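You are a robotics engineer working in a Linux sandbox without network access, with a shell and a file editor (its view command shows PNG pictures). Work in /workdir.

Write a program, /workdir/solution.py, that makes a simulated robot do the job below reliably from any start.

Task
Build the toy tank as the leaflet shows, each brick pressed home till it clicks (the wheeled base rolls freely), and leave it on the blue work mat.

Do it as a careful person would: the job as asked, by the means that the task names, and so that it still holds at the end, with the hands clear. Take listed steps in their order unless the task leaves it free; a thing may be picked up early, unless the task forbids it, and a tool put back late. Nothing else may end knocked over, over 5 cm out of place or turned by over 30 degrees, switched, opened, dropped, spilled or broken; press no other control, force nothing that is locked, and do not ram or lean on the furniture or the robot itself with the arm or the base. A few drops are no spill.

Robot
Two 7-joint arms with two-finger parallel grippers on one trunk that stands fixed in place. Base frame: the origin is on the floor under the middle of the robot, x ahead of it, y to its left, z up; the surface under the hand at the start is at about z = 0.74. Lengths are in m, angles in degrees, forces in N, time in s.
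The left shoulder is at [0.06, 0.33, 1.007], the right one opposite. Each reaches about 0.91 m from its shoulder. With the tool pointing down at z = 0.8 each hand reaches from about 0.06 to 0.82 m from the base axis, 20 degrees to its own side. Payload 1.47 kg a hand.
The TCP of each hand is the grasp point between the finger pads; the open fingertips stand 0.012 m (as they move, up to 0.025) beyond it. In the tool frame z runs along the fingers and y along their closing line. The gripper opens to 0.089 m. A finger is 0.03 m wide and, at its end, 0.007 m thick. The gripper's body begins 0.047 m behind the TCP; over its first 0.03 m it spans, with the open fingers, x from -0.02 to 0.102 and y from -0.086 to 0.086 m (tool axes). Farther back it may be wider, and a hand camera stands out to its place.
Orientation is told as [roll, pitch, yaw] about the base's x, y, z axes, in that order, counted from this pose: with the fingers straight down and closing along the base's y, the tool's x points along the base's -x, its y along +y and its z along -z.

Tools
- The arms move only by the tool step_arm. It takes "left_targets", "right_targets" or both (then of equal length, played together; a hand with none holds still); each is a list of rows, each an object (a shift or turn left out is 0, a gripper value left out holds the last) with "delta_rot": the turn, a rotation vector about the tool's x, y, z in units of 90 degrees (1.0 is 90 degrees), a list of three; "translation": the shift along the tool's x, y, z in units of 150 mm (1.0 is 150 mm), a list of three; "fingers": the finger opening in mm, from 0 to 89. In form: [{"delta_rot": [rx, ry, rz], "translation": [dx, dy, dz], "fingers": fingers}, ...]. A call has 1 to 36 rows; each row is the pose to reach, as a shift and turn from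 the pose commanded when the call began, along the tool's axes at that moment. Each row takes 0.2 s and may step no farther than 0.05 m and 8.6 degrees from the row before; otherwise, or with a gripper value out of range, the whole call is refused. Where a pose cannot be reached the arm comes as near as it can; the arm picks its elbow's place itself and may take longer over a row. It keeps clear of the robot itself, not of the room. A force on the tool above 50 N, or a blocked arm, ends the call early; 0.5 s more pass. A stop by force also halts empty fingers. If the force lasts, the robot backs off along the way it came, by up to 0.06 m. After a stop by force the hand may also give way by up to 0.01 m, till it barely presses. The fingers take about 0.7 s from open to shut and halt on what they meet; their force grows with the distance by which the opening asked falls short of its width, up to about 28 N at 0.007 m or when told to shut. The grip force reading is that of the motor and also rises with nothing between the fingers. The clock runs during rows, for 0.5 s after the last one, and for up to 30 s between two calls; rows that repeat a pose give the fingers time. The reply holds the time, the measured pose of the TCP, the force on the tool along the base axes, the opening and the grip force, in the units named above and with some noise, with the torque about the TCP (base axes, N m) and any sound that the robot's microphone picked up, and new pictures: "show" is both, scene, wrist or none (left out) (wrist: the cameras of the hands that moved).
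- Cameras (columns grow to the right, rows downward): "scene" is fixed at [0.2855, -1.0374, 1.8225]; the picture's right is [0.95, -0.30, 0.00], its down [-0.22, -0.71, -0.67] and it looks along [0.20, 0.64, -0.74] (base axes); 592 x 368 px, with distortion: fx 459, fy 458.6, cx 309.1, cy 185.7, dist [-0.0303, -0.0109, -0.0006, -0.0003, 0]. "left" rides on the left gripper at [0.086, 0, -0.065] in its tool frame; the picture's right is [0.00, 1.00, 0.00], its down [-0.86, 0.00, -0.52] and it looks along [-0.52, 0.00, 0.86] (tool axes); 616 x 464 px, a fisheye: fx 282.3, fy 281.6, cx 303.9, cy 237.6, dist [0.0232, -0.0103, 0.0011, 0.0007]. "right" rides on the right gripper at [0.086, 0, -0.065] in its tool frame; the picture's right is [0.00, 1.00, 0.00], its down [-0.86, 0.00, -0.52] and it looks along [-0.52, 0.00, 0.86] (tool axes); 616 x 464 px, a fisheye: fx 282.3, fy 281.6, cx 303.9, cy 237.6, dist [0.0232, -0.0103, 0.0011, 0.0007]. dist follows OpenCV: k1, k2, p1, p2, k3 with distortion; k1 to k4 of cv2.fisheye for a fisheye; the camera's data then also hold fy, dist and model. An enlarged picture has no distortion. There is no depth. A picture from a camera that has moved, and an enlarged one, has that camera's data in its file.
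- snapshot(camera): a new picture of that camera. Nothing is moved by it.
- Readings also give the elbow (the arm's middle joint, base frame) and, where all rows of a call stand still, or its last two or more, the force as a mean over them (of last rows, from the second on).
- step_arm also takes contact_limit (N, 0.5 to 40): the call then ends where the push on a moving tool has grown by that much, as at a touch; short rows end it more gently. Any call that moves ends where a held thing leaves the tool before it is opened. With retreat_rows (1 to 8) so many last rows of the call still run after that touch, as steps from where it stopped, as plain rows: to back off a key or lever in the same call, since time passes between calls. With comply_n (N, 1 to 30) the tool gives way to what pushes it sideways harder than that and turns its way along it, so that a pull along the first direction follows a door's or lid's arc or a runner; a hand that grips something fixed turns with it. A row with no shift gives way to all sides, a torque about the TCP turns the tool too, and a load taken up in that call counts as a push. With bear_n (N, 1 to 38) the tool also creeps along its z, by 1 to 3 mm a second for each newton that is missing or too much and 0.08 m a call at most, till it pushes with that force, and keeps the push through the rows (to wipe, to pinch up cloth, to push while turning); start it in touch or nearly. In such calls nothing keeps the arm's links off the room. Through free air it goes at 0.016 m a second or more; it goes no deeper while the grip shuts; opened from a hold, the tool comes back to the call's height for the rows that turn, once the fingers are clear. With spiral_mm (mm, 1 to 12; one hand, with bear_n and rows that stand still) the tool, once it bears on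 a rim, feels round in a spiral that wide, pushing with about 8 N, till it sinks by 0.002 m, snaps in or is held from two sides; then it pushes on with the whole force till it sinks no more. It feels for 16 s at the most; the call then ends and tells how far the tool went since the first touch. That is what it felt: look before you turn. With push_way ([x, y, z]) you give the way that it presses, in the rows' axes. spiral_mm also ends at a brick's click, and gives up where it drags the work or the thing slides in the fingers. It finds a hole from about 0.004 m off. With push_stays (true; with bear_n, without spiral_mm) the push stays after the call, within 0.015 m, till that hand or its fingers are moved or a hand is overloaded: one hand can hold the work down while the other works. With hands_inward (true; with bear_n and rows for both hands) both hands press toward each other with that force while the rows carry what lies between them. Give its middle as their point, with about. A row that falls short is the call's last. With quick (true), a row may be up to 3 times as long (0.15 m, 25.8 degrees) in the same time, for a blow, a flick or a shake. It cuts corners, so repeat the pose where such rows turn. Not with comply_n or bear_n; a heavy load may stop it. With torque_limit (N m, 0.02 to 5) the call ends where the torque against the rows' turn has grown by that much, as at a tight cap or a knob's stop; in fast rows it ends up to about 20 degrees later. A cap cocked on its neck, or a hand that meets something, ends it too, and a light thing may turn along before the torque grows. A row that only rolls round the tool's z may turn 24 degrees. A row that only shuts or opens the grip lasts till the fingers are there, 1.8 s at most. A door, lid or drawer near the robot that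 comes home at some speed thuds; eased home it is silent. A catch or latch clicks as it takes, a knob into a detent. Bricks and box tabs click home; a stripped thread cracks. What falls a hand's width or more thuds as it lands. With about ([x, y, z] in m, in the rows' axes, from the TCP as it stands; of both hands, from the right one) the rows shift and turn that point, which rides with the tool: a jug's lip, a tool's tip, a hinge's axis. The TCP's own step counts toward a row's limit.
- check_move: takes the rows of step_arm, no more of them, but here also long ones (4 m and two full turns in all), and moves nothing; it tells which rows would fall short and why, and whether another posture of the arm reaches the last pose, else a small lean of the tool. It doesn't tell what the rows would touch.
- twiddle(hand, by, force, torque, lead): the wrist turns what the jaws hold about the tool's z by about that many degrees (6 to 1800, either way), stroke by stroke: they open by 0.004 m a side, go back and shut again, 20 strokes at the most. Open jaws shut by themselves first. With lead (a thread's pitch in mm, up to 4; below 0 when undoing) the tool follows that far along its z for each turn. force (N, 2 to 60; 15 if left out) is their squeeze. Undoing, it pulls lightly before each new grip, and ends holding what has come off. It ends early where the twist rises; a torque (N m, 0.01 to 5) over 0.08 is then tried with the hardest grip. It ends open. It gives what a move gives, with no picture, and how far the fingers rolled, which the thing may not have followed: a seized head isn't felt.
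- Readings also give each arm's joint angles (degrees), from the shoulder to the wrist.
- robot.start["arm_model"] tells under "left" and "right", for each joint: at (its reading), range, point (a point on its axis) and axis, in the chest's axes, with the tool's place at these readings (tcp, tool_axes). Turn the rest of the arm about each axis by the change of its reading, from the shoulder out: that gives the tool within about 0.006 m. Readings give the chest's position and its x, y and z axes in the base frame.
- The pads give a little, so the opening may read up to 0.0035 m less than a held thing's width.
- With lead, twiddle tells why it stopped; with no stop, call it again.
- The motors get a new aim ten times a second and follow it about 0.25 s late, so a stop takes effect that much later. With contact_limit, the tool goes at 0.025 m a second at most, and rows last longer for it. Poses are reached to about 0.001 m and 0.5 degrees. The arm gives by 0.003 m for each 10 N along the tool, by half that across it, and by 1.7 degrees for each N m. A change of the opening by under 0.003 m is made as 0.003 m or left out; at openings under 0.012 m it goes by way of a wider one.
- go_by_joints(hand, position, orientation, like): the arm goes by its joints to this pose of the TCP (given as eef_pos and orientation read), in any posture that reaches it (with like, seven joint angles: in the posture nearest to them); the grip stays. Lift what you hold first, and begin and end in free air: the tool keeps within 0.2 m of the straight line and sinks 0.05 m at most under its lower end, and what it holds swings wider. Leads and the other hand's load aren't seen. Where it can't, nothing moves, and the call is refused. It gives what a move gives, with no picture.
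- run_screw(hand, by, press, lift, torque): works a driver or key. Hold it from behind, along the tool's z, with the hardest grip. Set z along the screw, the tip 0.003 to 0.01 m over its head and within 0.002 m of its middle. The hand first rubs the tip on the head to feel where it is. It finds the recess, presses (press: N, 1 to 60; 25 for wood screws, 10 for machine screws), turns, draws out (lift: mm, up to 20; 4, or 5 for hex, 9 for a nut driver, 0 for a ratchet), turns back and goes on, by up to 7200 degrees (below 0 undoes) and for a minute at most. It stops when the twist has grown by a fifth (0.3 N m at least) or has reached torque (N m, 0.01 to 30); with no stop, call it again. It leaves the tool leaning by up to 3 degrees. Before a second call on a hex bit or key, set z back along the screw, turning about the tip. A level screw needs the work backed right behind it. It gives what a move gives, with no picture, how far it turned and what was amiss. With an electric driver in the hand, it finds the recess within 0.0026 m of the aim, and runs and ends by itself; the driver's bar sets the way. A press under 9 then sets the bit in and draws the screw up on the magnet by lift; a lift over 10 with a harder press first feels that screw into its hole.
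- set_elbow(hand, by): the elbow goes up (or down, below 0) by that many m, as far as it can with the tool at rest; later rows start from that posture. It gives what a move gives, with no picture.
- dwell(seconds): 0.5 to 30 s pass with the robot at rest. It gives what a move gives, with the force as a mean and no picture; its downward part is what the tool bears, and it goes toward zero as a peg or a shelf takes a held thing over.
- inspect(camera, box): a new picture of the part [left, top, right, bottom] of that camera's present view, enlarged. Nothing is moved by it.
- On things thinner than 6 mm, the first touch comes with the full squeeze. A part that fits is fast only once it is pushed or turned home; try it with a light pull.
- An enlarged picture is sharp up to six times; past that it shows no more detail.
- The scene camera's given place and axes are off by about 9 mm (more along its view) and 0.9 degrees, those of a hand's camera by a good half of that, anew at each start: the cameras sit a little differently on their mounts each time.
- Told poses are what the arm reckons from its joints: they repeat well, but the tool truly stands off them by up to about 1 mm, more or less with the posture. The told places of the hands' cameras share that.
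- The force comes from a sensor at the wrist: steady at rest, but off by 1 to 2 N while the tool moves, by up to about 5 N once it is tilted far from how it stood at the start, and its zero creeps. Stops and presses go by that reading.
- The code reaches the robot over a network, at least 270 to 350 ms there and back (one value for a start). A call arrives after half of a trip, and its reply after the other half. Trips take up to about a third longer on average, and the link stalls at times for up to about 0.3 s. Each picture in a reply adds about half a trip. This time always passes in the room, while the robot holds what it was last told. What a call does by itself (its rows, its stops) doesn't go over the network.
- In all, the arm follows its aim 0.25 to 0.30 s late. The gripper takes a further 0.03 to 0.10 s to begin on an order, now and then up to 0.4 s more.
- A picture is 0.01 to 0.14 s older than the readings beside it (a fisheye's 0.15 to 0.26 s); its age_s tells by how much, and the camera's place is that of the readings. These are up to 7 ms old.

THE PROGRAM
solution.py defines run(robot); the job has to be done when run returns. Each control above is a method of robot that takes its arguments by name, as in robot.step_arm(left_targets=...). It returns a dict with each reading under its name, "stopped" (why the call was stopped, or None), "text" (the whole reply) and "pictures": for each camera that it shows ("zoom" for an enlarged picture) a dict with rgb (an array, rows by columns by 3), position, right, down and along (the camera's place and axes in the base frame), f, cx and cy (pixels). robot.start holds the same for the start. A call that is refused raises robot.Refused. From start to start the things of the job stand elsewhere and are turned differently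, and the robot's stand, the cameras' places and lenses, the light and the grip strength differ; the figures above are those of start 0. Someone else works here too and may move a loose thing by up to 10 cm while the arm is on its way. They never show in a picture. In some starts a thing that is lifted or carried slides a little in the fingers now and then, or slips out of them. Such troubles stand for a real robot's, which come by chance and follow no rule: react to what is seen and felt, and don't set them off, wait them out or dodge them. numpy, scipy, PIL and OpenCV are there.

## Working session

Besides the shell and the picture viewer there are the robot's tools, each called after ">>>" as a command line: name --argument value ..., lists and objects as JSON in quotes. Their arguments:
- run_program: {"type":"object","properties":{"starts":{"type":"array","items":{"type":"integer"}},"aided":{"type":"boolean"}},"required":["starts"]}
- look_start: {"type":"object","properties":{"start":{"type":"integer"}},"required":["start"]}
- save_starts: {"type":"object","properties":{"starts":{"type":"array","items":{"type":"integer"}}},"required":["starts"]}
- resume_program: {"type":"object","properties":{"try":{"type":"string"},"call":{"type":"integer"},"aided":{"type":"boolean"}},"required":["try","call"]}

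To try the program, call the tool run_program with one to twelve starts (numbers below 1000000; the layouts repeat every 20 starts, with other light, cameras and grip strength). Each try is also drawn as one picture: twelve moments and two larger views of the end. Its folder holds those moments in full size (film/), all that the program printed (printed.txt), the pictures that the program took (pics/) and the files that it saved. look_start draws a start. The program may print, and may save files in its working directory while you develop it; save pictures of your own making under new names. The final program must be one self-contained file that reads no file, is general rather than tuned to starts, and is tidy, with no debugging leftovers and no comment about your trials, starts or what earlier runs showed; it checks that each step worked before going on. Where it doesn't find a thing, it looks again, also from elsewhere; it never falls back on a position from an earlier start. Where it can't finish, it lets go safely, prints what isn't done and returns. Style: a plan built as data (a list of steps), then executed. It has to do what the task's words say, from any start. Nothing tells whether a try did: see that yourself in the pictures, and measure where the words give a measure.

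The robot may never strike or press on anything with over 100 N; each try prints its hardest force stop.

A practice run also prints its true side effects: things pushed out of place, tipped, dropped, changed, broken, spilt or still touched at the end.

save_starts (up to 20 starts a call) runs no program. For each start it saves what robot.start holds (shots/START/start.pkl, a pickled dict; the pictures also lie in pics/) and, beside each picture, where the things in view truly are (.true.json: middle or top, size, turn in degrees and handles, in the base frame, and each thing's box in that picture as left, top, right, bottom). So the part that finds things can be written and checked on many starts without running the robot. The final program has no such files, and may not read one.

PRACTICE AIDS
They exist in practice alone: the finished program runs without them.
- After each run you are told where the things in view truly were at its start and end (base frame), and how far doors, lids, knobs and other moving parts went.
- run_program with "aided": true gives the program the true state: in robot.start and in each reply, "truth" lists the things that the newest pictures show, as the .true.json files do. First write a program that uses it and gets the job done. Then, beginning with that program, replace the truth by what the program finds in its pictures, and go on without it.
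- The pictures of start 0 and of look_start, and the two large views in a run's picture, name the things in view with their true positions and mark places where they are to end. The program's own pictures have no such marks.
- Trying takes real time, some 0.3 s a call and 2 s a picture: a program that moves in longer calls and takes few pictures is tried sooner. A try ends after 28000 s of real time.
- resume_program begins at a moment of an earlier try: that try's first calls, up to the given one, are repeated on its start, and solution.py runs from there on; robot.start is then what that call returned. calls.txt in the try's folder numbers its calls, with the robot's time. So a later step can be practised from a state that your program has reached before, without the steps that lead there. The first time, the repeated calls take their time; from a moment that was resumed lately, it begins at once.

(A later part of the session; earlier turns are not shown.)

```bash
cd /workdir && cat src/80_build.py dev/t_go.py dev/debug.py dev/build.py dev/sum.sh dev/lg.sh dev/tries.py dev/raw.py dev/off.py
```

```text
# --------------------------------------------------------------------------------------- building

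SIGHT_HEIGHT = 31.0
FEEL_FORCE = 4.0
TRIES = 6


class Builder(Mover):
    """Sets the base on the mat and presses the parts onto it."""

    def __init__(self, robot):
        super().__init__(robot)
        self.tank = None
        self.placed, self.clicks_before = None, 0

    def take_stock(self):
        self.survey()
        self.look_at_strange()

    def choose_site(self):
        """A place on the mat where the tank's wheels roll across the right arm's reach."""
        table, arm = self.table, self.right
        parts = [cKDTree(thing.outline()[:, :2]) for thing in table.things if thing.kind is not BASE]
        body = grid(np.linspace(-72, 72, 10), np.linspace(-48, 48, 7)).reshape(-1, 3)
        best = None
        for x, y, _ in grid(np.arange(-60, 31, 10), np.arange(-60, 61, 10)).reshape(-1, 3) + table.mat[:3, 3]:
            for side in (-90, 90):
                pose = frame((x, y, table.height + MAT_THICKNESS), arm.azimuth((x, y)) + side)
                points = apply(pose, body)
                hands = [pose @ frame((along, 0, 55), yaw) for along in (-56, 56) for yaw in (0, -side + 180, 180)]
                if table.inside_mat(points).min() > 8 and min(clearance(hand, WIDEST, table.leaflet) for hand in hands) > 12:
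                    gaps = np.array([part.query(points[:, :2])[0].min() for part in parts])
                    cost = (100 * (gaps < 15).sum() + 20 * (gaps < 60).sum() + 0.5 * abs(arm.distance((x, y)) - 440)
                            - min(table.inside_mat(points).min(), 18))
                    if best is None or cost < best[0]:
                        best = cost, pose
        if best is None:
            raise Trouble('there is no room on the mat')
        table.site = Thing(tank_after(PLAN), best[1])
        dbg_log('site', table.site.xy - table.mat[:2, 3], yaw_of(best[1]), self.right.distance(table.site.xy), best[0])  # DBG

    def in_the_way(self):
        """The loose parts that lie on the site, or that the tank would shut in."""
        table = self.table
        outline = table.site.outline()
        site = cKDTree(outline[:, :2])
        found = []
        for thing in table.things:
            gap = site.query(thing.outline()[:, :2])[0].min()
            if thing.kind is not BASE and (gap < 15 or gap < 110 and not any(
                    best_grasp(arm, thing, any_grips(thing.kind), outline) for arm in (self.right, self.left))):
                found.append(thing)
        return found

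    def grips_for(self, step):
        """The step's grips with which the right hand reaches the part's place on the tank."""
        slot = (self.tank or self.table.site).pose @ step.slot
        grips = [Grip(step.kind, step.across, step.offset, step.tips, turn) for turn in (0, 180)]
        return [grip for grip in grips if abs(self.right.posture(slot @ grip.hand())[1] - 180) < 140
                and clearance(slot @ grip.hand(), grip.width + 10, self.table.leaflet) > 0]

    def set_base(self):
        table, arm = self.table, self.right
        self.choose_site()
        for _ in range(8):
            for thing in self.in_the_way()[:1]:
                self.shift(thing, self.grips_for(next(step for step in PLAN if step.kind is thing.kind)))
        self.fetch(any_grips(BASE))
        poses = [table.site.pose, table.site.pose @ frame(yaw=180)]
        pose = min(poses, key=lambda pose: abs(arm.posture(pose @ inv(arm.load.pose))[1] - arm.posture(arm.aim)[1]))
        self.tank = Thing(tank_after([]), self.put_down(arm, pose).pose @ inv(pose) @ table.site.pose)
        table.things.append(self.tank)
        table.stock[0] = self.tank.kind

    def sight(self, step):
        """Finds the tank, and the part in the hand, in one picture."""
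        arm, tank = self.right, self.tank
        load, hand = arm.load, arm.pose
        middle = (tank.pose @ step.slot)[:3, 3] * 0.6 + apply(tank.pose, (0, 0, DECK_HEIGHT)) * 0.4
        view = arm.closeup(middle + (0, 0, 10), 80)
        self.find_load(view)
        self.find_tank(view, [(hand @ load.pose, load.shape)])
        dbg_draw(view, [(hand @ load.pose, load.shape), (tank.pose, tank.shape)], 'sight')  # DBG

    def find_load(self, view):
        """Finds the part in the fingers: where it was before or, if it has slid, higher or lower and leaning."""
        load = self.right.load
        blockers = [(self.tank.pose, self.tank.shape)]
        twist = 0.02 if load.kind.peg else 3 if load.kind.round else 0.5

        def fit(pitch, sideways, slides, prior):
            shifts = np.array(list(product(np.arange(-sideways, sideways + 0.1, 0.75), [0], slides))) @ view.hand[:3, :3].T
            start = inv(view.hand) @ view.search([view.hand @ about(load.pose, (0, 0, 0, 0, pitch, 0))], load.shape, shifts, blockers)
            x, share = adjust([(view, load.shape, blockers, lambda x: (view.camera, view.hand @ about(start, x)))], prior)
            return share, about(start, x)

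        unmoved = fit(0, 4.5, [0], (3, 1, 0.25, 0.3, 1.5, twist))
        sideways, prior = (0, 0.3) if load.kind.round else (3, 2)
        slid = max((fit(pitch, sideways, range(-11, 7), (prior, 1, 3, 0.3, 3, twist)) for pitch in range(-9, 10, 3)), key=lambda fit: fit[0])
        for share, pose in (unmoved, slid): dbg_log('  load', pose[:3, 3] - load.pose[:3, 3], params(pose @ inv(load.pose))[3:], share)  # DBG
        lead = -0.08 if abs(unmoved[1][0, 3] - load.pose[0, 3]) > 1.8 else 0.2 if load.kind.peg else 0.08
        share, pose = slid if slid[0] > unmoved[0] + lead else unmoved
        if share < FAIR_FIT:
            raise Trouble(f'the {load.kind.name} sits askew in the fingers')
        load.pose = pose

    def find_tank(self, view, blockers=()):
        tank = self.tank
        blockers = [*blockers, *self.table.neighbours(tank.xy, tank)]
        shifts = grid(np.arange(-40, 40.1, 1), np.arange(-5, 5.1, 1)).reshape(-1, 3) @ tank.pose[:3, :3].T
        pose = view.search([tank.pose @ frame(yaw=turn) for turn in (0, -1.5, 1.5, -3, 3)], tank.shape, shifts, blockers)
        pose, share = view.refine(pose, tank.shape, (9, 9, 0.25, 0.02, 0.02, 3), blockers)
        dbg_log('  tank', params(inv(tank.pose) @ pose), share)  # DBG
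        if share < 0.5:
            self.table.lose(tank)
            raise Trouble('the tank is not where it was', tank.xy)
        tank.pose = frame((*pose[:2, 3], self.table.ground(pose[:2, 3])), yaw_of(pose))

    def hand_at(self, step, shift):
        """The hand's pose that holds the part at this shift from its place on the tank."""
        return self.tank.pose @ step.slot @ frame(shift) @ inv(self.right.load.pose)

    def miss(self, step):
        """Where the held part is, from its place on the tank."""
        return params(inv(self.tank.pose @ step.slot) @ self.right.pose @ self.right.load.pose)

    def line_up(self, step, along):
        """Lowers the part to just over its studs, and tells whether the way was free."""
        arm, top = self.right, max(step.rests)
        aim = (along + 0.25 * step.ledge, 0.35 * arm.inward() @ self.tank.pose[:3, 1])
        aside = np.add(aim, np.multiply(step.side, 1.5))
        for height in (22, 14, top + 3):
            if not arm.grope(self.hand_at(step, (*aside, height))):
                dbg_log('  early touch', self.miss(step))  # DBG
                return False
            dbg_log('    lower', self.miss(step), arm.force)  # DBG
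        arm.grope(self.hand_at(step, (*aim, top + 2)))
        dbg_log('    lined', self.miss(step), arm.force)  # DBG
        return True

    def seat(self, step):
        """Presses the held part onto its studs, and tells whether it went onto them."""
        arm, clicks = self.right, self.right.clicks
        across = self.tank.pose[:3, 1] * np.sign(arm.inward() @ self.tank.pose[:3, 1])
        heights = []
        for force, sway in ((FEEL_FORCE, None), (FEEL_FORCE, 2.4 * across), (0.7 * step.force, None), (step.force, None)):
            arm.bear(force, sway)
            heights.append(self.miss(step)[2])
            dbg_log('    bear', force, self.miss(step), arm.force @ self.tank.pose[:3, :3], arm.clicks - clicks)  # DBG
            if arm.clicks > clicks or heights[-1] < -3:
                break
        arm.ease()
        dbg_log('  eased', self.miss(step), arm.force @ self.tank.pose[:3, :3])  # DBG
        if arm.clicks > clicks:
            return True
        if heights[0] - heights[-1] < 0.4 + 0.03 * step.force:
            arm.load.pose = raised(arm.load.pose, min((rest - 0.2 - heights[-1] for rest in step.rests), key=abs))
            return False
        self.sight(step)
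        dbg_log('  seen', self.miss(step))  # DBG
        return self.miss(step)[2] < 3.2 and norm(self.miss(step)[:2]) < 1.8

    def insert(self, step):
        """Puts the held part on its studs and lets go."""
        arm = self.right
        above = (*np.multiply(step.side, 3), SIGHT_HEIGHT)
        self.go(arm, self.hand_at(step, above))
        dbg_checkpoint(self, PLAN.index(step), 'h%02d' % PLAN.index(step))  # DBG
        for along in (0, 0, 0.35, -0.35, 0, 0.7, -0.7):
            self.sight(step)
            self.clicks_before = arm.clicks
            if self.line_up(step, along) and self.seat(step):
                arm.load, self.placed = None, step
                if not step.kind.peg:
                    self.roll_back()
                arm.grip(arm.opening + 9)
                arm.move(raised(arm.aim, 32))
                return
            arm.move(raised(arm.aim, 6), self.hand_at(step, above))
        raise Trouble(f'the {step.kind.name} did not find its studs')

    def roll_back(self):
        """Rolls the tank, by the part just put on, back to its site if it has strayed and the way is free."""
        arm, tank = self.right, self.tank
        ahead = tank.pose[:2, 0]
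        way = ahead * ((self.table.site.xy - tank.xy) @ ahead)
        others = cKDTree(self.table.obstacles(tank)[:, :2])
        if norm(way) > 8 and all(others.query(tank.outline()[:, :2] + share * way)[0].min() > 4 for share in (0.3, 0.6, 1)):
            dbg_log('  roll back', way)  # DBG
            arm.move(shifted(arm.aim, way), step=4)
            tank.pose = shifted(tank.pose, way)

    def gap(self, step):
        """How far the part on the tank stands above its place."""
        tank, shape = self.tank, step.kind.shape
        view = self.right.closeup((tank.pose @ step.slot)[:3, 3], 80)
        self.find_tank(view, [(tank.pose @ step.slot, shape)])
        slot, blockers = tank.pose @ step.slot, [(tank.pose, tank.shape)]
        pose = view.search([slot], shape, np.outer(np.arange(-1, 6, 0.5), (0, 0, 1)), blockers)
        pose, share = view.refine(pose, shape, (0.02, 0.02, 3, 1, 1, 0.02), blockers)
        dbg_log('  check', params(inv(slot) @ pose), share)  # DBG
        dbg_draw(view, [(pose, shape), (tank.pose, tank.shape)], 'check')  # DBG
        if share < FAIR_FIT:
            self.placed = None
            raise Trouble(f'the {step.kind.name} is not in its place', tank.xy)
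        return pose[2, 3] - slot[2, 3]

    def push_home(self, step, share):
        """Presses on the part's studs with the shut fingers, that share of the way from its middle to an end."""
        arm, tank, kind = self.right, self.tank, step.kind
        top = tank.pose @ step.slot @ frame((0, 0, kind.height + STUD_HEIGHT + finger_depth(0)))
        x = -8 if kind.period == 360 else -np.clip(step.slot[0, 3] / 12, -3, 3) * (kind.half[0] > 10)
        y = step.offset if kind.peg else 0
        spot = np.array([x, y, 0.0])
        spot[kind.half.argmax()] += share * (min(kind.half.max(), 32) - 8)
        hand = frame(apply(top, spot), yaw_of(arm.aim))
        arm.move(raised(hand, 12), fingers=0)
        arm.grip(0)
        arm.move(raised(hand, 6))
        clicks = arm.clicks
        for force in (4, 9) if kind.peg else (4, 12, 20, 26, 32, 38):
            arm.bear(force)
            dbg_log('    push', force, params(inv(hand) @ arm.pose), arm.force @ tank.pose[:3, :3], arm.clicks - clicks)  # DBG
            if arm.clicks > clicks:
                break
        arm.ease()
        arm.move(raised(arm.aim, 8), step=2)
        arm.move(raised(hand, 30), fingers=50)

    def add(self, step):
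        """Fetches a part and presses it home."""
        arm, table = self.right, self.table
        dbg_log('STEP', PLAN.index(step), step.kind.name)  # DBG
        self.tank = self.find(self.tank.kind)
        if self.placed is step:
            hand = self.tank.pose @ step.slot @ self.grips_for(step)[0].hand()
            self.go(arm, raised(hand, step.kind.height + 30), 50)
        else:
            if not arm.load:
                self.fetch(self.grips_for(step))
                self.tank = self.find(self.tank.kind)
            self.insert(step)
        for share in (0, 0.6, -0.6, 0, None):
            if self.gap(step) < 0.8 and arm.clicks > self.clicks_before:
                break
            if share is None:
                raise Trouble(f'the {step.kind.name} did not click home')
            self.push_home(step, share)
        table.stock.remove(step.kind)
        table.stock[0] = self.tank.kind = tank_after(PLAN[:PLAN.index(step) + 1])

    def recover(self, trouble):
        """Frees the hands after a trouble, and looks at where it happened."""
        places = [] if trouble.place is None else [trouble.place]
        for arm in list(self.out):
            for _ in range(3):
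                try:
                    if arm.load and arm.opening < 8:
                        dbg_log('LOST', arm.load.kind.name, arm.pose[:3, 3], 'after', arm.link.reply['time'] - DBG['gripped'][0], arm.pose[:3, 3] - DBG['gripped'][1], 'to tank', self.tank and norm(self.tank.xy - arm.pose[:2, 3]))  # DBG
                        arm.load = None
                        places.append(arm.pose[:2, 3])
                    arm.aim = arm.pose
                    arm.move(raised(arm.aim, max(self.table.height + 85 - arm.aim[2, 3], 0)))
                    if arm.load:
                        self.table.things.append(self.put_down(arm, self.free_spot(arm, arm.load, any_grips(arm.load.kind))))
                    break
                except Trouble as again:
                    dbg_log('TROUBLE while freeing', again)  # DBG
        for place in places:
            self.look_at(place)
def attempt(w, job, *a):
    for _ in range(TRIES):
        try:
            return job(*a)
        except Trouble as t:
            dbg_log('TROUBLE', t)
            try: w.recover(t)
            except Trouble as t2: dbg_log('TROUBLE in recovery', t2)
            last = t
    raise last
def run(robot):
    try:
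        if 'CK' in globals(): w, n = dbg_restore(robot)
        else:
            w = Builder(robot); n = -1
            attempt(w, w.get_bearings); attempt(w, w.take_stock)
            pickle.dump(dict(loose=[(t.kind.name,t.pose) for t in w.table.things]), open('things.pkl','wb'))
            dbg_checkpoint(w, -1)
        if n < 0: attempt(w, w.set_base); n = 0
        for i in range(n, len(PLAN)):
            if not w.right.load: dbg_checkpoint(w, i)
            attempt(w, w.add, PLAN[i])
        w.park(w.right)
    except Trouble as t:
        print('TROUBLE', t); dbg_log('GAVE UP', t)


import pickle, time
np.set_printoptions(precision=2, suppress=True, linewidth=200)
DBG = dict(log=None, n=0, pics=[], t0=time.time(), link=None)
def dbg_log(*a):
    if DBG['log'] is None: DBG['log'] = open('log.txt', 'w')
    t = DBG['link'].reply['time'] if DBG['link'] else 0
    print('[%.0f|%.0f]' % (t, time.time() - DBG['t0']), *[('%.2f' % x if isinstance(x, float) else x) for x in a], file=DBG['log'], flush=True)
def dbg_reply(arm, reply):
    DBG['link'] = arm.link
    extra = [l for l in reply['text'].split('\n') if l and not l.startswith(('left_', 'right_', 'chest', 'time', 'right joints allow', 'left joints allow'))]
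    extra = [l for l in extra if 'grown by' not in l and not l.startswith('stops so far')]
    if extra: dbg_log('  reply', arm.side, ' | '.join(extra)[:300])
def dbg_picture(arm, what, picture, hand, a, b):
    DBG['n'] += 1
    p = dict(picture); p['rgb'] = cv2.imencode('.png', p['rgb'])[1]
    pickle.dump(dict(side=arm.side, what=what, picture=p, hand=hand, mount=arm.mount, opening=arm.opening, a=a, b=b, t=arm.link.reply['time'], joints=arm.link.reply[arm.side + '_joint angles']), open('p%03d.pkl' % DBG['n'], 'wb'))
def dbg_guess(kind, pose, merit, score, share, shown, light):
    dbg_log('    guess', DBG['n'], kind.name, pose[:3, 3], 'merit %.0f score %.2f share %.2f shown %.0f' % (merit, score, share, shown))
def dbg_found(view, thing):
    dbg_log('  found', DBG['n'], thing and (thing.kind.name, thing.pose[:3, 3], round(yaw_of(thing.pose), 1)))
def dbg_draw(view, items, name):
    im = np.ascontiguousarray((255 * (view.rgb / 255.) ** 0.6).astype(np.uint8))
    for i, (pose, shape) in enumerate(items):
        others = [it for j, it in enumerate(items) if j != i]
        for u in view.edges(pose, shape, others)[1]:
            cv2.circle(im, tuple(np.round(u * 16).astype(int).tolist()), 9, ((255, 0, 0), (0, 255, 255), (255, 0, 255))[i % 3], -1, cv2.LINE_AA, 4)
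    cv2.imwrite('v%03d_%s.jpg' % (DBG['n'], name), im[..., ::-1], [cv2.IMWRITE_JPEG_QUALITY, 93])
def dbg_overview(o, table):
    im = np.clip(o.colours, 0, 255).astype(np.uint8); im[~o.seen] //= 3
    for m, c in ((o.top, (0, 255, 0)), (o.mat, (0, 255, 255))):
        cv2.drawContours(im, cv2.findContours(m.astype(np.uint8), cv2.RETR_LIST, cv2.CHAIN_APPROX_NONE)[0], -1, c, 1)
    for P, c in [(table.leaflet, (255, 0, 255)), (table.strange, (255, 0, 0))] + [(apply(t.pose, t.kind.footprint), (255, 255, 0)) for t in table.things]:
        for u in o.cells(P): cv2.circle(im, tuple(u.round().astype(int).tolist()), 1, c, -1)
    cv2.imwrite('o%03d.jpg' % DBG['n'], im[::-1, ::-1, ::-1])
def dbg_checkpoint(w, n, name=None):
    T = w.table; pack = lambda t: t and (t.kind.name, t.pose)
    pickle.dump(dict(table={**T.__dict__, 'things': [pack(t) for t in T.things], 'stock': None, 'site': pack(T.site)}, n=n, calls=DBG['calls'],
                     arms={a.side: {k: v for k, v in a.__dict__.items() if k not in ('link', 'load')} | dict(load=pack(a.load), out=a in w.out) for a in (w.left, w.right)}),
                open('ck%d.pkl' % DBG['calls'], 'wb'))
    dbg_log('CHECKPOINT', name or n, 'call', DBG['calls'])
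def dbg_restore(robot):
    st = pickle.loads(CK); n = st['n']; K = {k.name: k for k in [BASE] + [s.kind for s in PLAN]}; K['tank'] = tank_after(PLAN[:max(n, 0)]); un = lambda p: p and Thing(K[p[0]], p[1])
    w = Builder.__new__(Builder); w.link = Link(robot); w.out = set(); DBG['link'] = w.link; DBG['calls'] = st['calls']
    for side, d in st['arms'].items():
        a = Arm.__new__(Arm); a.__dict__.update(d); a.link = w.link; a.load = un(d['load']); setattr(w, side, a)
        if d['out']: w.out.add(a)
    T = w.table = Table(); stock = T.stock; T.__dict__.update(st['table'])
    if 'loose' in st['table']: T.things = T.loose + ([('tank', T.tank[1])] if T.tank else []); del T.loose, T.tank
    T.things = [un(p) for p in T.things]; T.site = T.site and Thing(tank_after(PLAN), T.site[1])
    T.stock = stock if n < 0 else [K['tank']] + [s.kind for s in PLAN[n:]]
    w.tank = next((t for t in T.things if t.kind is K['tank']), None); w.placed = None
    if 'left_eef_pos' not in w.link.reply: w.link.call('dwell', seconds=0.5)
    return w, n
"""build.py [final] [ck.pkl] [extra.py]: joins src/*.py into solution.py; 'final' strips the debug lines."""
import sys, glob, re, base64
final = 'final' in sys.argv[1:]
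text = ''.join(open(f).read() for f in sorted(glob.glob('/workdir/src/*.py')))
if final:
    text = re.sub(r'[^\n]*# DBG<.*?# DBG>\n', '', text, flags=re.S)
    text = re.sub(r'[^\n]*# DBG\n', '', text)
else:
    text += open('/workdir/dev/debug.py').read()
    for f in sys.argv[1:]:
        if f.endswith('.pkl'): text += '\nimport base64\nCK = base64.b64decode(%r)\n' % base64.b64encode(open(f, 'rb').read())
        else: text += '\n' + open(f).read()
compile(text, 'solution.py', 'exec')
open('/workdir/solution.py', 'w').write(text)
#!/bin/bash
# sum.sh NNN: troubles of a batch
for d in /workdir/runs/$1_start*; do echo "== $(basename $d) last $(grep STEP $d/log.txt | tail -1 | cut -c1-50) $(tail -1 $d/log.txt | cut -c1-14)"
grep "TROUBLE\|GAVE\|LOST\|leant\|thud\|out of reach" $d/log.txt | grep -v "TROUBLE.*held thing" | sed 's/^\[\([0-9]*\)|[0-9]*\]/\1/; s/  */ /g; s/; the commanded.*//' | cut -c1-150 | head -${2:-8}; done
#!/bin/bash
# lg.sh RUN [from-pattern]
f=/workdir/runs/$1/log.txt
if [ -n "$2" ]; then sed -n "/$2/,\$p" $f; else cat $f; fi | grep -v "colour\|stopped in row.*as much\|lower\|CHECKP\|guess\|heard: click$" | sed 's/^\[\([0-9]*\)|[0-9]*\]/\1/; s/  */ /g; s/\[ /[/g' | cut -c1-170
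"""tries.py RUNGLOB: one line per seating attempt"""
import sys,glob,re,numpy as np
vec=lambda l:[np.array(v.split(),float) for v in re.findall(r'\[([-\d. e+]+)\]',l[l.index(']')+1:])]
rows=[]
for f in sorted(sum([glob.glob(f'/workdir/runs/{g}/log.txt') for g in sys.argv[1].split(',')],[])):
    cur=None;n=0;last=-1
    for l in open(f):
        if ' STEP ' in l:
            step=int(l.split()[2]); n=n if step==last else 0; last=step
        if ' lined ' in l: n+=1; cur=dict(run=f.split('/')[-2][-2:],step=step,n=n,lined=vec(l)[0],b=[],ok=False); rows.append(cur)
        if ' bear ' in l and cur: cur['b'].append(vec(l)+[int(l.split()[-1])])
        if ' check ' in l and cur: cur['ok']=True; cur=None
rows=[r for r in rows if r['b']]
if len(sys.argv)>2:
  for r in rows:
    if sys.argv[2]=='all' or (not r['ok'] and r['n']<=int(sys.argv[2])):
        b=r['b']; print(r['run'],'%2d'%r['step'],r['n'],'OK' if r['ok'] else '--','lined %5.2f %5.2f'%tuple(r['lined'][:2]),'| b1 %5.2f %5.2f %5.2f fy %4.1f'%(*b[0][0][:3],b[0][1][1]),'| z',' '.join('%5.2f'%x[0][2] for x in b[1:]),'click' if b[-1][2] else '')
first=[r for r in rows if r['n']==1]
print('first tries',len(first),'ok',sum(r['ok'] for r in first),'all',len(rows),'drift',np.mean([r['b'][0][0][:2]-r['lined'][:2] for r in rows],0).round(2),'lined sd',np.std([r['lined'][:2] for r in first],0).round(2))
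print('first-try misses by step',sorted(r['step'] for r in first if not r['ok']))
"""raw.py COLS SIZE pkl... -> /tmp/m.png of raw pictures"""
import sys,pickle,cv2,numpy as np
cols,size=int(sys.argv[1]),int(sys.argv[2]); ims=[]
for f in sys.argv[3:]:
    im=cv2.imdecode(pickle.load(open(f,'rb'))['picture']['rgb'],1)[...,::-1] if f.endswith('pkl') else cv2.imread(f)
    if f.endswith('pkl'): im=(255*(im/255.)**0.7).astype(np.uint8)
    s=size/max(im.shape[:2]); im=cv2.resize(im,None,fx=s,fy=s,interpolation=cv2.INTER_AREA); c=np.zeros((size,size,3),np.uint8); c[:im.shape[0],:im.shape[1]]=im[:size,:size]
    cv2.putText(c,'/'.join(f.split('/')[-2:]),(4,14),0,0.45,(0,0,255),1); ims.append(c)
while len(ims)%cols: ims.append(np.zeros_like(ims[0]))
cv2.imwrite('/tmp/m.png',np.vstack([np.hstack(ims[i:i+cols]) for i in range(0,len(ims),cols)]))
"""offline helpers: exec(open('dev/off.py').read())"""
import glob,pickle,sys,os,re
exec(''.join(open(f).read() for f in sorted(glob.glob('/workdir/src/*.py'))))
exec(open('/workdir/dev/debug.py').read())
def dbg_log(*a):
    if DBG.get('say'): print(*[('%.2f' % x if isinstance(x, float) else x) for x in a])
def load(f):
    d=pickle.load(open(f,'rb')); d['picture']['rgb']=cv2.imdecode(d['picture']['rgb'],1); return d
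def view_of(d):
    if d['what']=='wide': return Overview(d['picture'],d['hand']@d['mount'],d['a'])
    return (Closeup if d['what']=='zoom' else WideView)(d['picture'],d['hand'],d['hand']@d['mount'],finger_shape(d['opening']))
def pics(run): return sorted(glob.glob(f'{run}/p[0-9]*.pkl'))
KIND={k.name:k for k in [BASE]+[s.kind for s in PLAN]}
```

```bash
cd /workdir && dev/lg.sh 034_start26 'STEP 0' | head -90; ls runs/034_start26 | grep -v '^p[0-9]\|^ck\|^o[0-9]\|^v[0-9]'
```

```text
202 STEP 0 black 2x6 plate
202 fetch black 2x6 plate [344.2 -181.6] 180 47.60 7.47
210 close look black 2x6 plate [-0.34 0.14 -0.35 -0.02 -0.01 -0.01] 0.79
215 table touch True -0.48 [-0.2 -0.2 0.9]
219 gripped 31.60 31.60 26.80 [0.09 -0.17 0.3 0. 0. 0.28]
225 load [0.09 -0.06 -0.08] [0. -0.02 0.21] 0.75
225 load [0.45 -0.07 -0.41] [0.01 -0.31 0.27] 0.75
225 tank [0.43 -0.46 -0.37 -0. -0. -0.08] 0.82
232 lined [0.14 -0.01 6.24 -0.22 -0.1 -0.01] [-0.2 0. -0.1]
234 bear 4.00 [-0.31 0.04 3.04 -0.22 -0.1 -0.01] [-0.02 -3.19 5.5 ] 0
239 bear 4.00 [-0.45 0. 2.84 -0.22 -0.1 -0.01] [0.03 -1.8 2.8 ] 0
241 bear 20.30 [-0.83 0.02 2.34 0.28 -0.1 -0.01] [-0. -1.3 16. ] 0
243 bear 29.00 [-0.52 0.17 1.05 0.58 -0. -0.01] [-0.08 -4.58 27.9 ] 0
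245 eased [0.04 0.24 1.14 0.48 -0. 0.09] [-0.18 -2.14 10.9 ]
245 load [0.07 0.02 -0.03] [0.01 -0.28 -0.07] 0.72
245 load [-0.2 0.02 0.18] [0.01 -0.02 -0.08] 0.72
245 tank [0.15 0.41 -0.27 -0. -0. -0.04] 0.84
245 seen [-0.1 -0.24 1.11 0.2 -0.01 0.06]
251 tank [-0.62 -0.55 -0.27 0. -0. -0.05] 0.85
251 check [-0. -0. 1.17 0.41 -0.3 0. ] 0.71
258 push 4 [0.23 0.21 1.38 0.3 -0.1 -0.1 ] [0.01 -1.66 3.4 ] 0
260 push 12 [0.18 0.12 1.18 0.4 0.3 -0.1 ] [-0. -2.61 10.6 ] 0
261 push 20 [0.13 -0.32 0.88 0.4 0.6 -0.1 ] [-0.13 -3.36 19.1 ] 0
262 reply right heard: click | stopped in row 3 (right hand): the force on the tool passed its limit at 50 N (the readings are from after the stop); the commanded pose is
262 TROUBLE the right hand was stopped: stopped in row 3 (right hand): the force on the tool passed its limit at 50 N (the readings are from after the stop); the commande
264 STEP 0 black 2x6 plate
266 tank [-0.68 0.29 -0.3 0. -0. -0.06] 0.84
266 check [-0. -0. -0.41 -0.04 -0.17 0. ] 0.69
266 STEP 1 black 2x6 plate
266 shift left black 2x6 plate [498. 240.97] x 0 0
279 close look black 2x6 plate [-0.81 -1.85 -0. 0.17 0.02 0.42] 0.86
284 table touch True -0.81 [0. -0.2 -0.1]
288 gripped 31.60 31.60 27.30 [-0.13 -0.59 0.24 0. 0. 0.3 ]
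295 elbow left 63.97 [206.9 280.1 1261.2] [191. 262.9 1266. ]
304 fetch black 2x6 plate [400.84 -70.82] 180 47.60 7.64
318 close look black 2x6 plate [-0.24 0.68 -0.31 0.02 -0.01 0.33] 0.76
324 table touch True 1.76 [0. 0. -0.1]
327 gripped 31.60 31.60 26.90 [-0.44 0.43 -0.54 -0.1 -0. 0.07]
331 load [-0.26 -0.05 -0.05] [0.03 -0.04 -0.04] 0.77
331 load [-0.46 -0.05 0.09] [0.04 0.1 -0.05] 0.76
331 tank [-0.63 0.03 -0.14 0. -0. 0.07] 0.84
339 lined [0.12 -0.16 6.11 -0.14 0.07 -0.17] [-0.2 -0.1 -0.2]
341 bear 4.00 [-0.33 -0.11 3.01 -0.14 0.07 -0.07] [0.1 -3.38 5.5 ] 0
346 bear 4.00 [-0.41 -0.06 2.91 -0.14 0.07 -0.17] [0.01 -2.02 4. ] 0
348 bear 20.30 [-0.77 0.12 2.01 0.26 0.07 -0.07] [-0.13 -2.06 17.4 ] 0
349 bear 29.00 [-0.38 0.19 1.91 0.76 -0.24 -0.17] [-0.02 -1.53 26.7 ] 0
351 eased [-0.64 0.13 1.91 0.46 -0.33 -0.17] [0.07 -1.94 11.8 ]
354 load [-1.62 0.02 -0.07] [-0.01 0.06 -0.14] 0.56
354 load [0.6 0.05 -1.85] [0.01 -0.98 -0.06] 0.73
354 tank [5.86 -2.87 0. -0. -0. -1.02] 0.20
354 TROUBLE the tank is not where it was
365 TROUBLE while freeing the right hand fell short
370 reply right stopped in row 6 (right hand): the force on the tool passed its limit at 50 N (the readings are from after the stop); the commanded pose is now the measur
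370 TROUBLE while freeing the right hand was stopped: stopped in row 6 (right hand): the force on the tool passed its limit at 50 N (the readings are from after the stop)
375 TROUBLE while freeing the right hand fell short
383 found 67 None
383 found 68 None
383 STEP 1 black 2x6 plate
392 found 70 None
400 found 72 ('brown round brick', array([628.93, -203.55, 740.57]), np.float64(10.5))
400 found 72 None
420 found 74 None
432 reply right heard: thud
432 found 76 ('green 2x3 plate', array([470.28, -353.62, 740.61]), np.float64(122.7))
432 found 76 None
432 found 77 ('light green slope', array([548.71, -220.02, 740.14]), np.float64(57.2))
432 found 78 ('brown round brick', array([628.5 , -204.16, 740.5 ]), np.float64(10.4))
445 found 80 ('dark grey 1x8 brick', array([434.67, -306.66, 740.48]), np.float64(56.3))
445 found 81 None
445 found 82 None
461 elbow right -60.94 [-91. -332.1 1263.9] [-74. -281.9 1267.9]
468 found 84 ('green 2x6 brick', array([541.29, 385.14, 740.51]), np.float64(103.2))
468 found 84 None
468 found 85 ('green 2x6 brick', array([396.68, 213.41, 740.78]), np.float64(15.9))
468 found 86 ('black 2x6 plate', array([645.92, 466.27, 740.56]), np.float64(72.2))
468 found 87 ('light green 2x4 brick', array([488.62, 542.98, 741.44]), np.float64(83.6))
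468 found 88 ('green slope', array([409.17, 333.14, 740.98]), np.float64(-179.9))
468 found 89 ('light green 1x3 brick', array([340.23, 405.92, 740.49]), np.float64(74.1))
468 found 90 ('black round brick', array([739.32, 388.42, 740.58]), np.float64(0.0))
468 found 91 ('yellow round brick', array([381.02, 444.82, 740.68]), np.float64(-0.0))
468 found 92 ('black round brick', array([541.96, 308.26, 740.58]), np.float64(0.0))
478 found 94 ('light green 2x4 brick', array([489.11, 542.84, 740.05]), np.float64(83.6))
494 found 96 None
494 found 97 ('grey round brick', array([382.08, 27.72, 740.59]), np.float64(0.0))
494 found 98 None
506 found 100 ('light green slope', array([549.34, -219.71, 740.49]), np.float64(57.1))
506 found 100 None
506 found 101 ('brown round brick', array([629.38, -204.11, 740.45]), np.float64(10.3))
520 found 103 None
520 found 104 None
calls.txt
film
film.png
log.txt
pics
printed.txt
solution.py
things.pkl
```

```bash
cd /workdir && dev/lg.sh 034_start35 'STEP 0' | head -70; python dev/tries.py '034_*' 2
```

```text
257 STEP 0 black 2x6 plate
257 fetch black 2x6 plate [483.03 -329.61] 180 47.60 7.40
264 close look black 2x6 plate [-0.75 -0.06 -0.24 -0.01 -0. -0.03] 0.84
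269 table touch True -0.07 [-0.2 0. 0.4]
273 gripped 31.70 31.60 27.50 [0.14 -0.88 -0.51 0. 0.1 -0.01]
279 load [0.29 0.13 -0.05] [0. -0.24 0.1 ] 0.87
279 load [0.42 0.14 -0.17] [0.01 -0.32 0.1 ] 0.87
279 tank [0.47 -0.06 0. -0. -0. 0.1 ] 0.91
287 lined [0.11 -0.6 6.38 0.06 -0.1 0. ] [0. 0. -0.4]
289 bear 4.00 [-0.02 -0.47 2.98 -0.04 -0.1 0. ] [0.09 -3.18 5. ] 0
293 bear 4.00 [0.11 -0.42 2.88 -0.04 -0.1 0. ] [0.09 -0.49 2. ] 0
295 bear 20.30 [0.16 -0.05 1.99 0.56 -0.11 -0.1 ] [0.23 -3.35 16.5 ] 0
297 bear 29.00 [0.6 -0.01 1.78 0.46 -0.01 -0.1 ] [-0.09 -2.64 27.1 ] 0
299 eased [0.29 -0.02 1.78 -0.14 -0. -0.1 ] [0.09 -3.62 14.5 ]
302 load [-2.02 0.01 -0.08] [0. 0.51 -0.08] 0.70
302 load [0.41 -0. -2.27] [0.01 -0.77 0.01] 0.87
302 tank [9.17 -2.59 -0. 0. 0. -0.2 ] 0.26
302 TROUBLE the tank is not where it was
311 TROUBLE while freeing the right hand fell short
318 TROUBLE while freeing the right hand fell short
324 TROUBLE while freeing the right hand fell short
330 found 69 None
330 STEP 0 black 2x6 plate
345 found 71 None
345 found 72 None
380 found 75 None
380 found 76 None
380 found 77 None
380 found 78 None
380 found 79 None
391 found 81 None
391 found 82 None
391 found 83 None
402 found 85 None
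402 found 86 ('light green slope', array([638. , -393.3 , 740.49]), np.float64(86.3))
402 found 87 ('green 2x3 plate', array([549.86, -395.59, 740.1 ]), np.float64(141.7))
402 found 88 None
425 found 90 ('green 2x6 brick', array([438.18, 423.47, 740.3 ]), np.float64(106.6))
425 found 90 ('light green 2x4 brick', array([451.42, 321. , 740.3 ]), np.float64(171.1))
425 found 91 ('green 2x6 brick', array([551.1 , 217.98, 740.33]), np.float64(45.4))
425 found 92 ('black 2x6 plate', array([666.16, 136.99, 740.52]), np.float64(69.3))
425 found 93 ('green slope', array([622.82, 357.15, 740.12]), np.float64(4.8))
425 found 93 None
425 found 94 None
425 found 95 None
425 found 96 ('black round brick', array([569.69, 134.27, 740.46]), np.float64(-0.0))
434 found 98 ('black round brick', array([441.21, 509.04, 740.44]), np.float64(0.0))
451 found 100 None
451 found 101 None
451 found 102 ('grey round brick', array([392.31, 135.69, 740.38]), np.float64(0.0))
451 found 103 ('yellow round brick', array([438.71, 41.49, 740.43]), np.float64(-0.0))
464 found 105 None
464 found 106 ('black 2x6 plate', array([424.16, -84.51, 740.09]), np.float64(155.7))
464 found 107 None
475 found 109 None
475 found 110 ('dark grey 1x8 brick', array([426.16, -315. , 740.25]), np.float64(90.7))
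475 found 111 None
475 found 112 ('light green slope', array([637.87, -393.82, 740.22]), np.float64(86.2))
475 found 113 ('green 2x3 plate', array([549.75, -396.09, 740.12]), np.float64(141.6))
475 found 114 ('brown round brick', array([477.91, -464.82, 740.23]), np.float64(22.0))
475 found 115 ('yellow round brick', array([385.95, -301.93, 740.42]), np.float64(0.0))
499 found 117 ('light green 1x3 brick', array([755.86, 205.4 , 739.86]), np.float64(161.7))
499 found 118 None
499 found 119 None
499 found 120 None
518 found 122 None
518 found 123 None
529 found 125 None
529 found 126 None
529 found 127 None
26  1 1 -- lined  0.12 -0.16 | b1 -0.33 -0.11  3.01 fy -3.4 | z  2.91  2.01  1.91 
29 13 1 -- lined  0.36 -0.38 | b1 -0.28 -0.18  5.09 fy -1.3 | z  5.24  4.35  4.30 
29 13 2 -- lined  0.27 -0.48 | b1  0.12  0.07  4.94 fy -1.1 | z  4.94  3.94  3.99 
29 14 1 -- lined  0.50 -0.19 | b1  0.37  0.46  3.95 fy -0.6 | z  3.93  3.95  3.97 
30 17 1 -- lined  0.34 -0.91 | b1  0.22 -0.01  3.73 fy -1.3 | z  3.74  3.64  3.67 
32  1 1 -- lined  0.48 -0.79 | b1  0.13 -0.20  3.75 fy -1.2 | z  3.84  3.55  1.04 
32  1 2 -- lined -0.36 -0.54 | b1 -0.10 -0.11  3.37 fy -1.5 | z  3.37  3.07  2.87 
32  6 1 -- lined  0.03 -0.14 | b1  0.51 -0.28  3.26 fy -2.7 | z  3.26  3.26  3.30 
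32  7 1 -- lined -0.13  0.14 | b1  0.13  0.29  3.11 fy -0.7 | z  3.03  3.01  3.01 
32 13 1 -- lined  0.06 -0.60 | b1 -0.08  0.25  5.57 fy -0.1 | z  5.67  4.42  4.47 
33 13 1 -- lined  0.39 -0.27 | b1  0.19  0.65  5.34 fy -1.6 | z  5.34  4.54  4.54 
33 13 2 -- lined -0.04 -0.31 | b1  0.12  0.11  4.70 fy -0.9 | z  4.70  4.09  3.99 
34 15 1 -- lined -0.23  0.60 | b1  0.04  0.07  5.73 fy  0.3 | z  5.68  5.55  4.82 
35  0 1 -- lined  0.11 -0.60 | b1 -0.02 -0.47  2.98 fy -3.2 | z  2.88  1.99  1.78 
36  3 1 -- lined -0.05 -0.24 | b1 -0.05  0.11  4.39 fy -1.6 | z  4.39  4.49  4.29 
36  7 1 -- lined  0.19 -0.02 | b1  0.23  0.69  4.25 fy -1.2 | z  4.31  4.25  4.31 
36  8 1 -- lined -0.07  0.14 | b1 -0.11  0.78  3.73 fy -1.4 | z  3.73  3.73  3.83 
36  8 2 -- lined -0.18 -0.41 | b1  0.05  0.32  4.14 fy -1.5 | z  4.14  3.94  4.04 
36 16 1 -- lined  0.13 -0.57 | b1 -0.05  0.70  4.30 fy -1.1 | z  4.29  3.88  3.68 
36 16 2 -- lined  0.03 -0.35 | b1 -0.44  0.79  4.38 fy  0.9 | z  4.28  3.84  3.76 
36 17 1 -- lined  0.07 -0.38 | b1  0.44 -1.40  3.96 fy  0.5 | z  3.67  3.60  3.62 
37  2 1 -- lined  0.98 -0.20 | b1  0.16  0.50  4.04 fy -0.8 | z  4.04  4.04  3.94 
first tries 193 ok 176 all 219 drift [-0.01  0.27] lined sd [0.32 0.37]
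first-try misses by step [0, 1, 1, 2, 3, 6, 7, 7, 8, 13, 13, 13, 14, 15, 16, 17, 17]
```

```bash
cd /workdir && ls runs/034_start35/v0* runs/034_start26/v0[56]* ; ls runs/034_start35/p06*.pkl runs/034_start26/p06*; grep -n "" runs/034_start35/calls.txt | awk -F: '$1>150 && $1<185' | cut -c1-200 | head -5; grep -n "29[0-9]\.\|30[0-9]\." runs/034_start35/calls.txt | cut -c1-200 | head -20
```

```text
runs/034_start26/v056_pick.jpg
runs/034_start26/v057_pick.jpg
runs/034_start26/v058_sight.jpg
runs/034_start26/v059_sight.jpg
runs/034_start26/v060_check.jpg
runs/034_start26/v061_check.jpg
runs/034_start26/v062_pick.jpg
runs/034_start26/v063_pick.jpg
runs/034_start26/v064_sight.jpg
runs/034_start35/v064_pick.jpg
runs/034_start35/v065_pick.jpg
runs/034_start35/v066_sight.jpg
runs/034_start26/p060.pkl
runs/034_start26/p061.pkl
runs/034_start26/p062.pkl
runs/034_start26/p063.pkl
runs/034_start26/p064.pkl
runs/034_start26/p065.pkl
runs/034_start26/p066.pkl
runs/034_start26/p067.pkl
runs/034_start26/p068.pkl
runs/034_start26/p069.pkl
runs/034_start35/p060.pkl
runs/034_start35/p061.pkl
runs/034_start35/p062.pkl
runs/034_start35/p063.pkl
runs/034_start35/p064.pkl
runs/034_start35/p065.pkl
runs/034_start35/p066.pkl
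runs/034_start35/p067.pkl
runs/034_start35/p068.pkl
runs/034_start35/p069.pkl
151:151 229.9 s step_arm
152:152 232.3 s step_arm
153:153 232.6 s inspect
154:154 234.8 s step_arm
155:155 237.6 s step_arm
182:182 293.4 s step_arm
183:183 295.2 s step_arm
184:184 297.0 s step_arm
185:185 298.9 s step_arm
186:186 300.8 s step_arm
187:187 302.2 s step_arm
188:188 302.5 s inspect
189:189 304.5 s step_arm
190:190 306.7 s step_arm
191:191 309.4 s step_arm
```

```bash
cd /workdir && python dev/raw.py 2 600 runs/034_start35/p066.pkl runs/034_start35/p067.pkl runs/034_start26/p064.pkl runs/034_start26/p065.pkl; sed -n 178,200p runs/034_start35/calls.txt; grep -n "^\[29[0-9]\|^\[30[0-9]\|^\[31[0-9]" runs/034_start35/log.txt | cut -c1-300
```

```text
178 283.5 s step_arm
179 285.3 s step_arm
180 286.8 s step_arm
181 288.6 s step_arm
182 293.4 s step_arm
183 295.2 s step_arm
184 297.0 s step_arm
185 298.9 s step_arm
186 300.8 s step_arm
187 302.2 s step_arm
188 302.5 s inspect
189 304.5 s step_arm
190 306.7 s step_arm
191 309.4 s step_arm
192 310.8 s step_arm
193 312.4 s step_arm
194 313.9 s step_arm
195 316.1 s step_arm
196 317.5 s step_arm
197 319.2 s step_arm
198 320.6 s step_arm
199 322.8 s step_arm
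200 324.2 s step_arm
274:[293|380]     bear 4.00 [ 0.11 -0.42  2.88 -0.04 -0.1   0.  ] [ 0.09 -0.49  2.  ] 0
275:[295|383]     bear 20.30 [ 0.16 -0.05  1.99  0.56 -0.11 -0.1 ] [ 0.23 -3.35 16.5 ] 0
276:[297|386]     bear 29.00 [ 0.6  -0.01  1.78  0.46 -0.01 -0.1 ] [-0.09 -2.64 27.1 ] 0
277:[299|388]   eased [ 0.29 -0.02  1.78 -0.14 -0.   -0.1 ] [ 0.09 -3.62 14.5 ]
278:[302|394]   load [-2.02  0.01 -0.08] [ 0.    0.51 -0.08] 0.70
279:[302|394]   load [ 0.41 -0.   -2.27] [ 0.01 -0.77  0.01] 0.87
280:[302|394]   tank [ 9.17 -2.59 -0.    0.    0.   -0.2 ] 0.26
281:[302|394] TROUBLE the tank is not where it was
282:[311|405] TROUBLE while freeing the right hand fell short
283:[318|420] TROUBLE while freeing the right hand fell short
```

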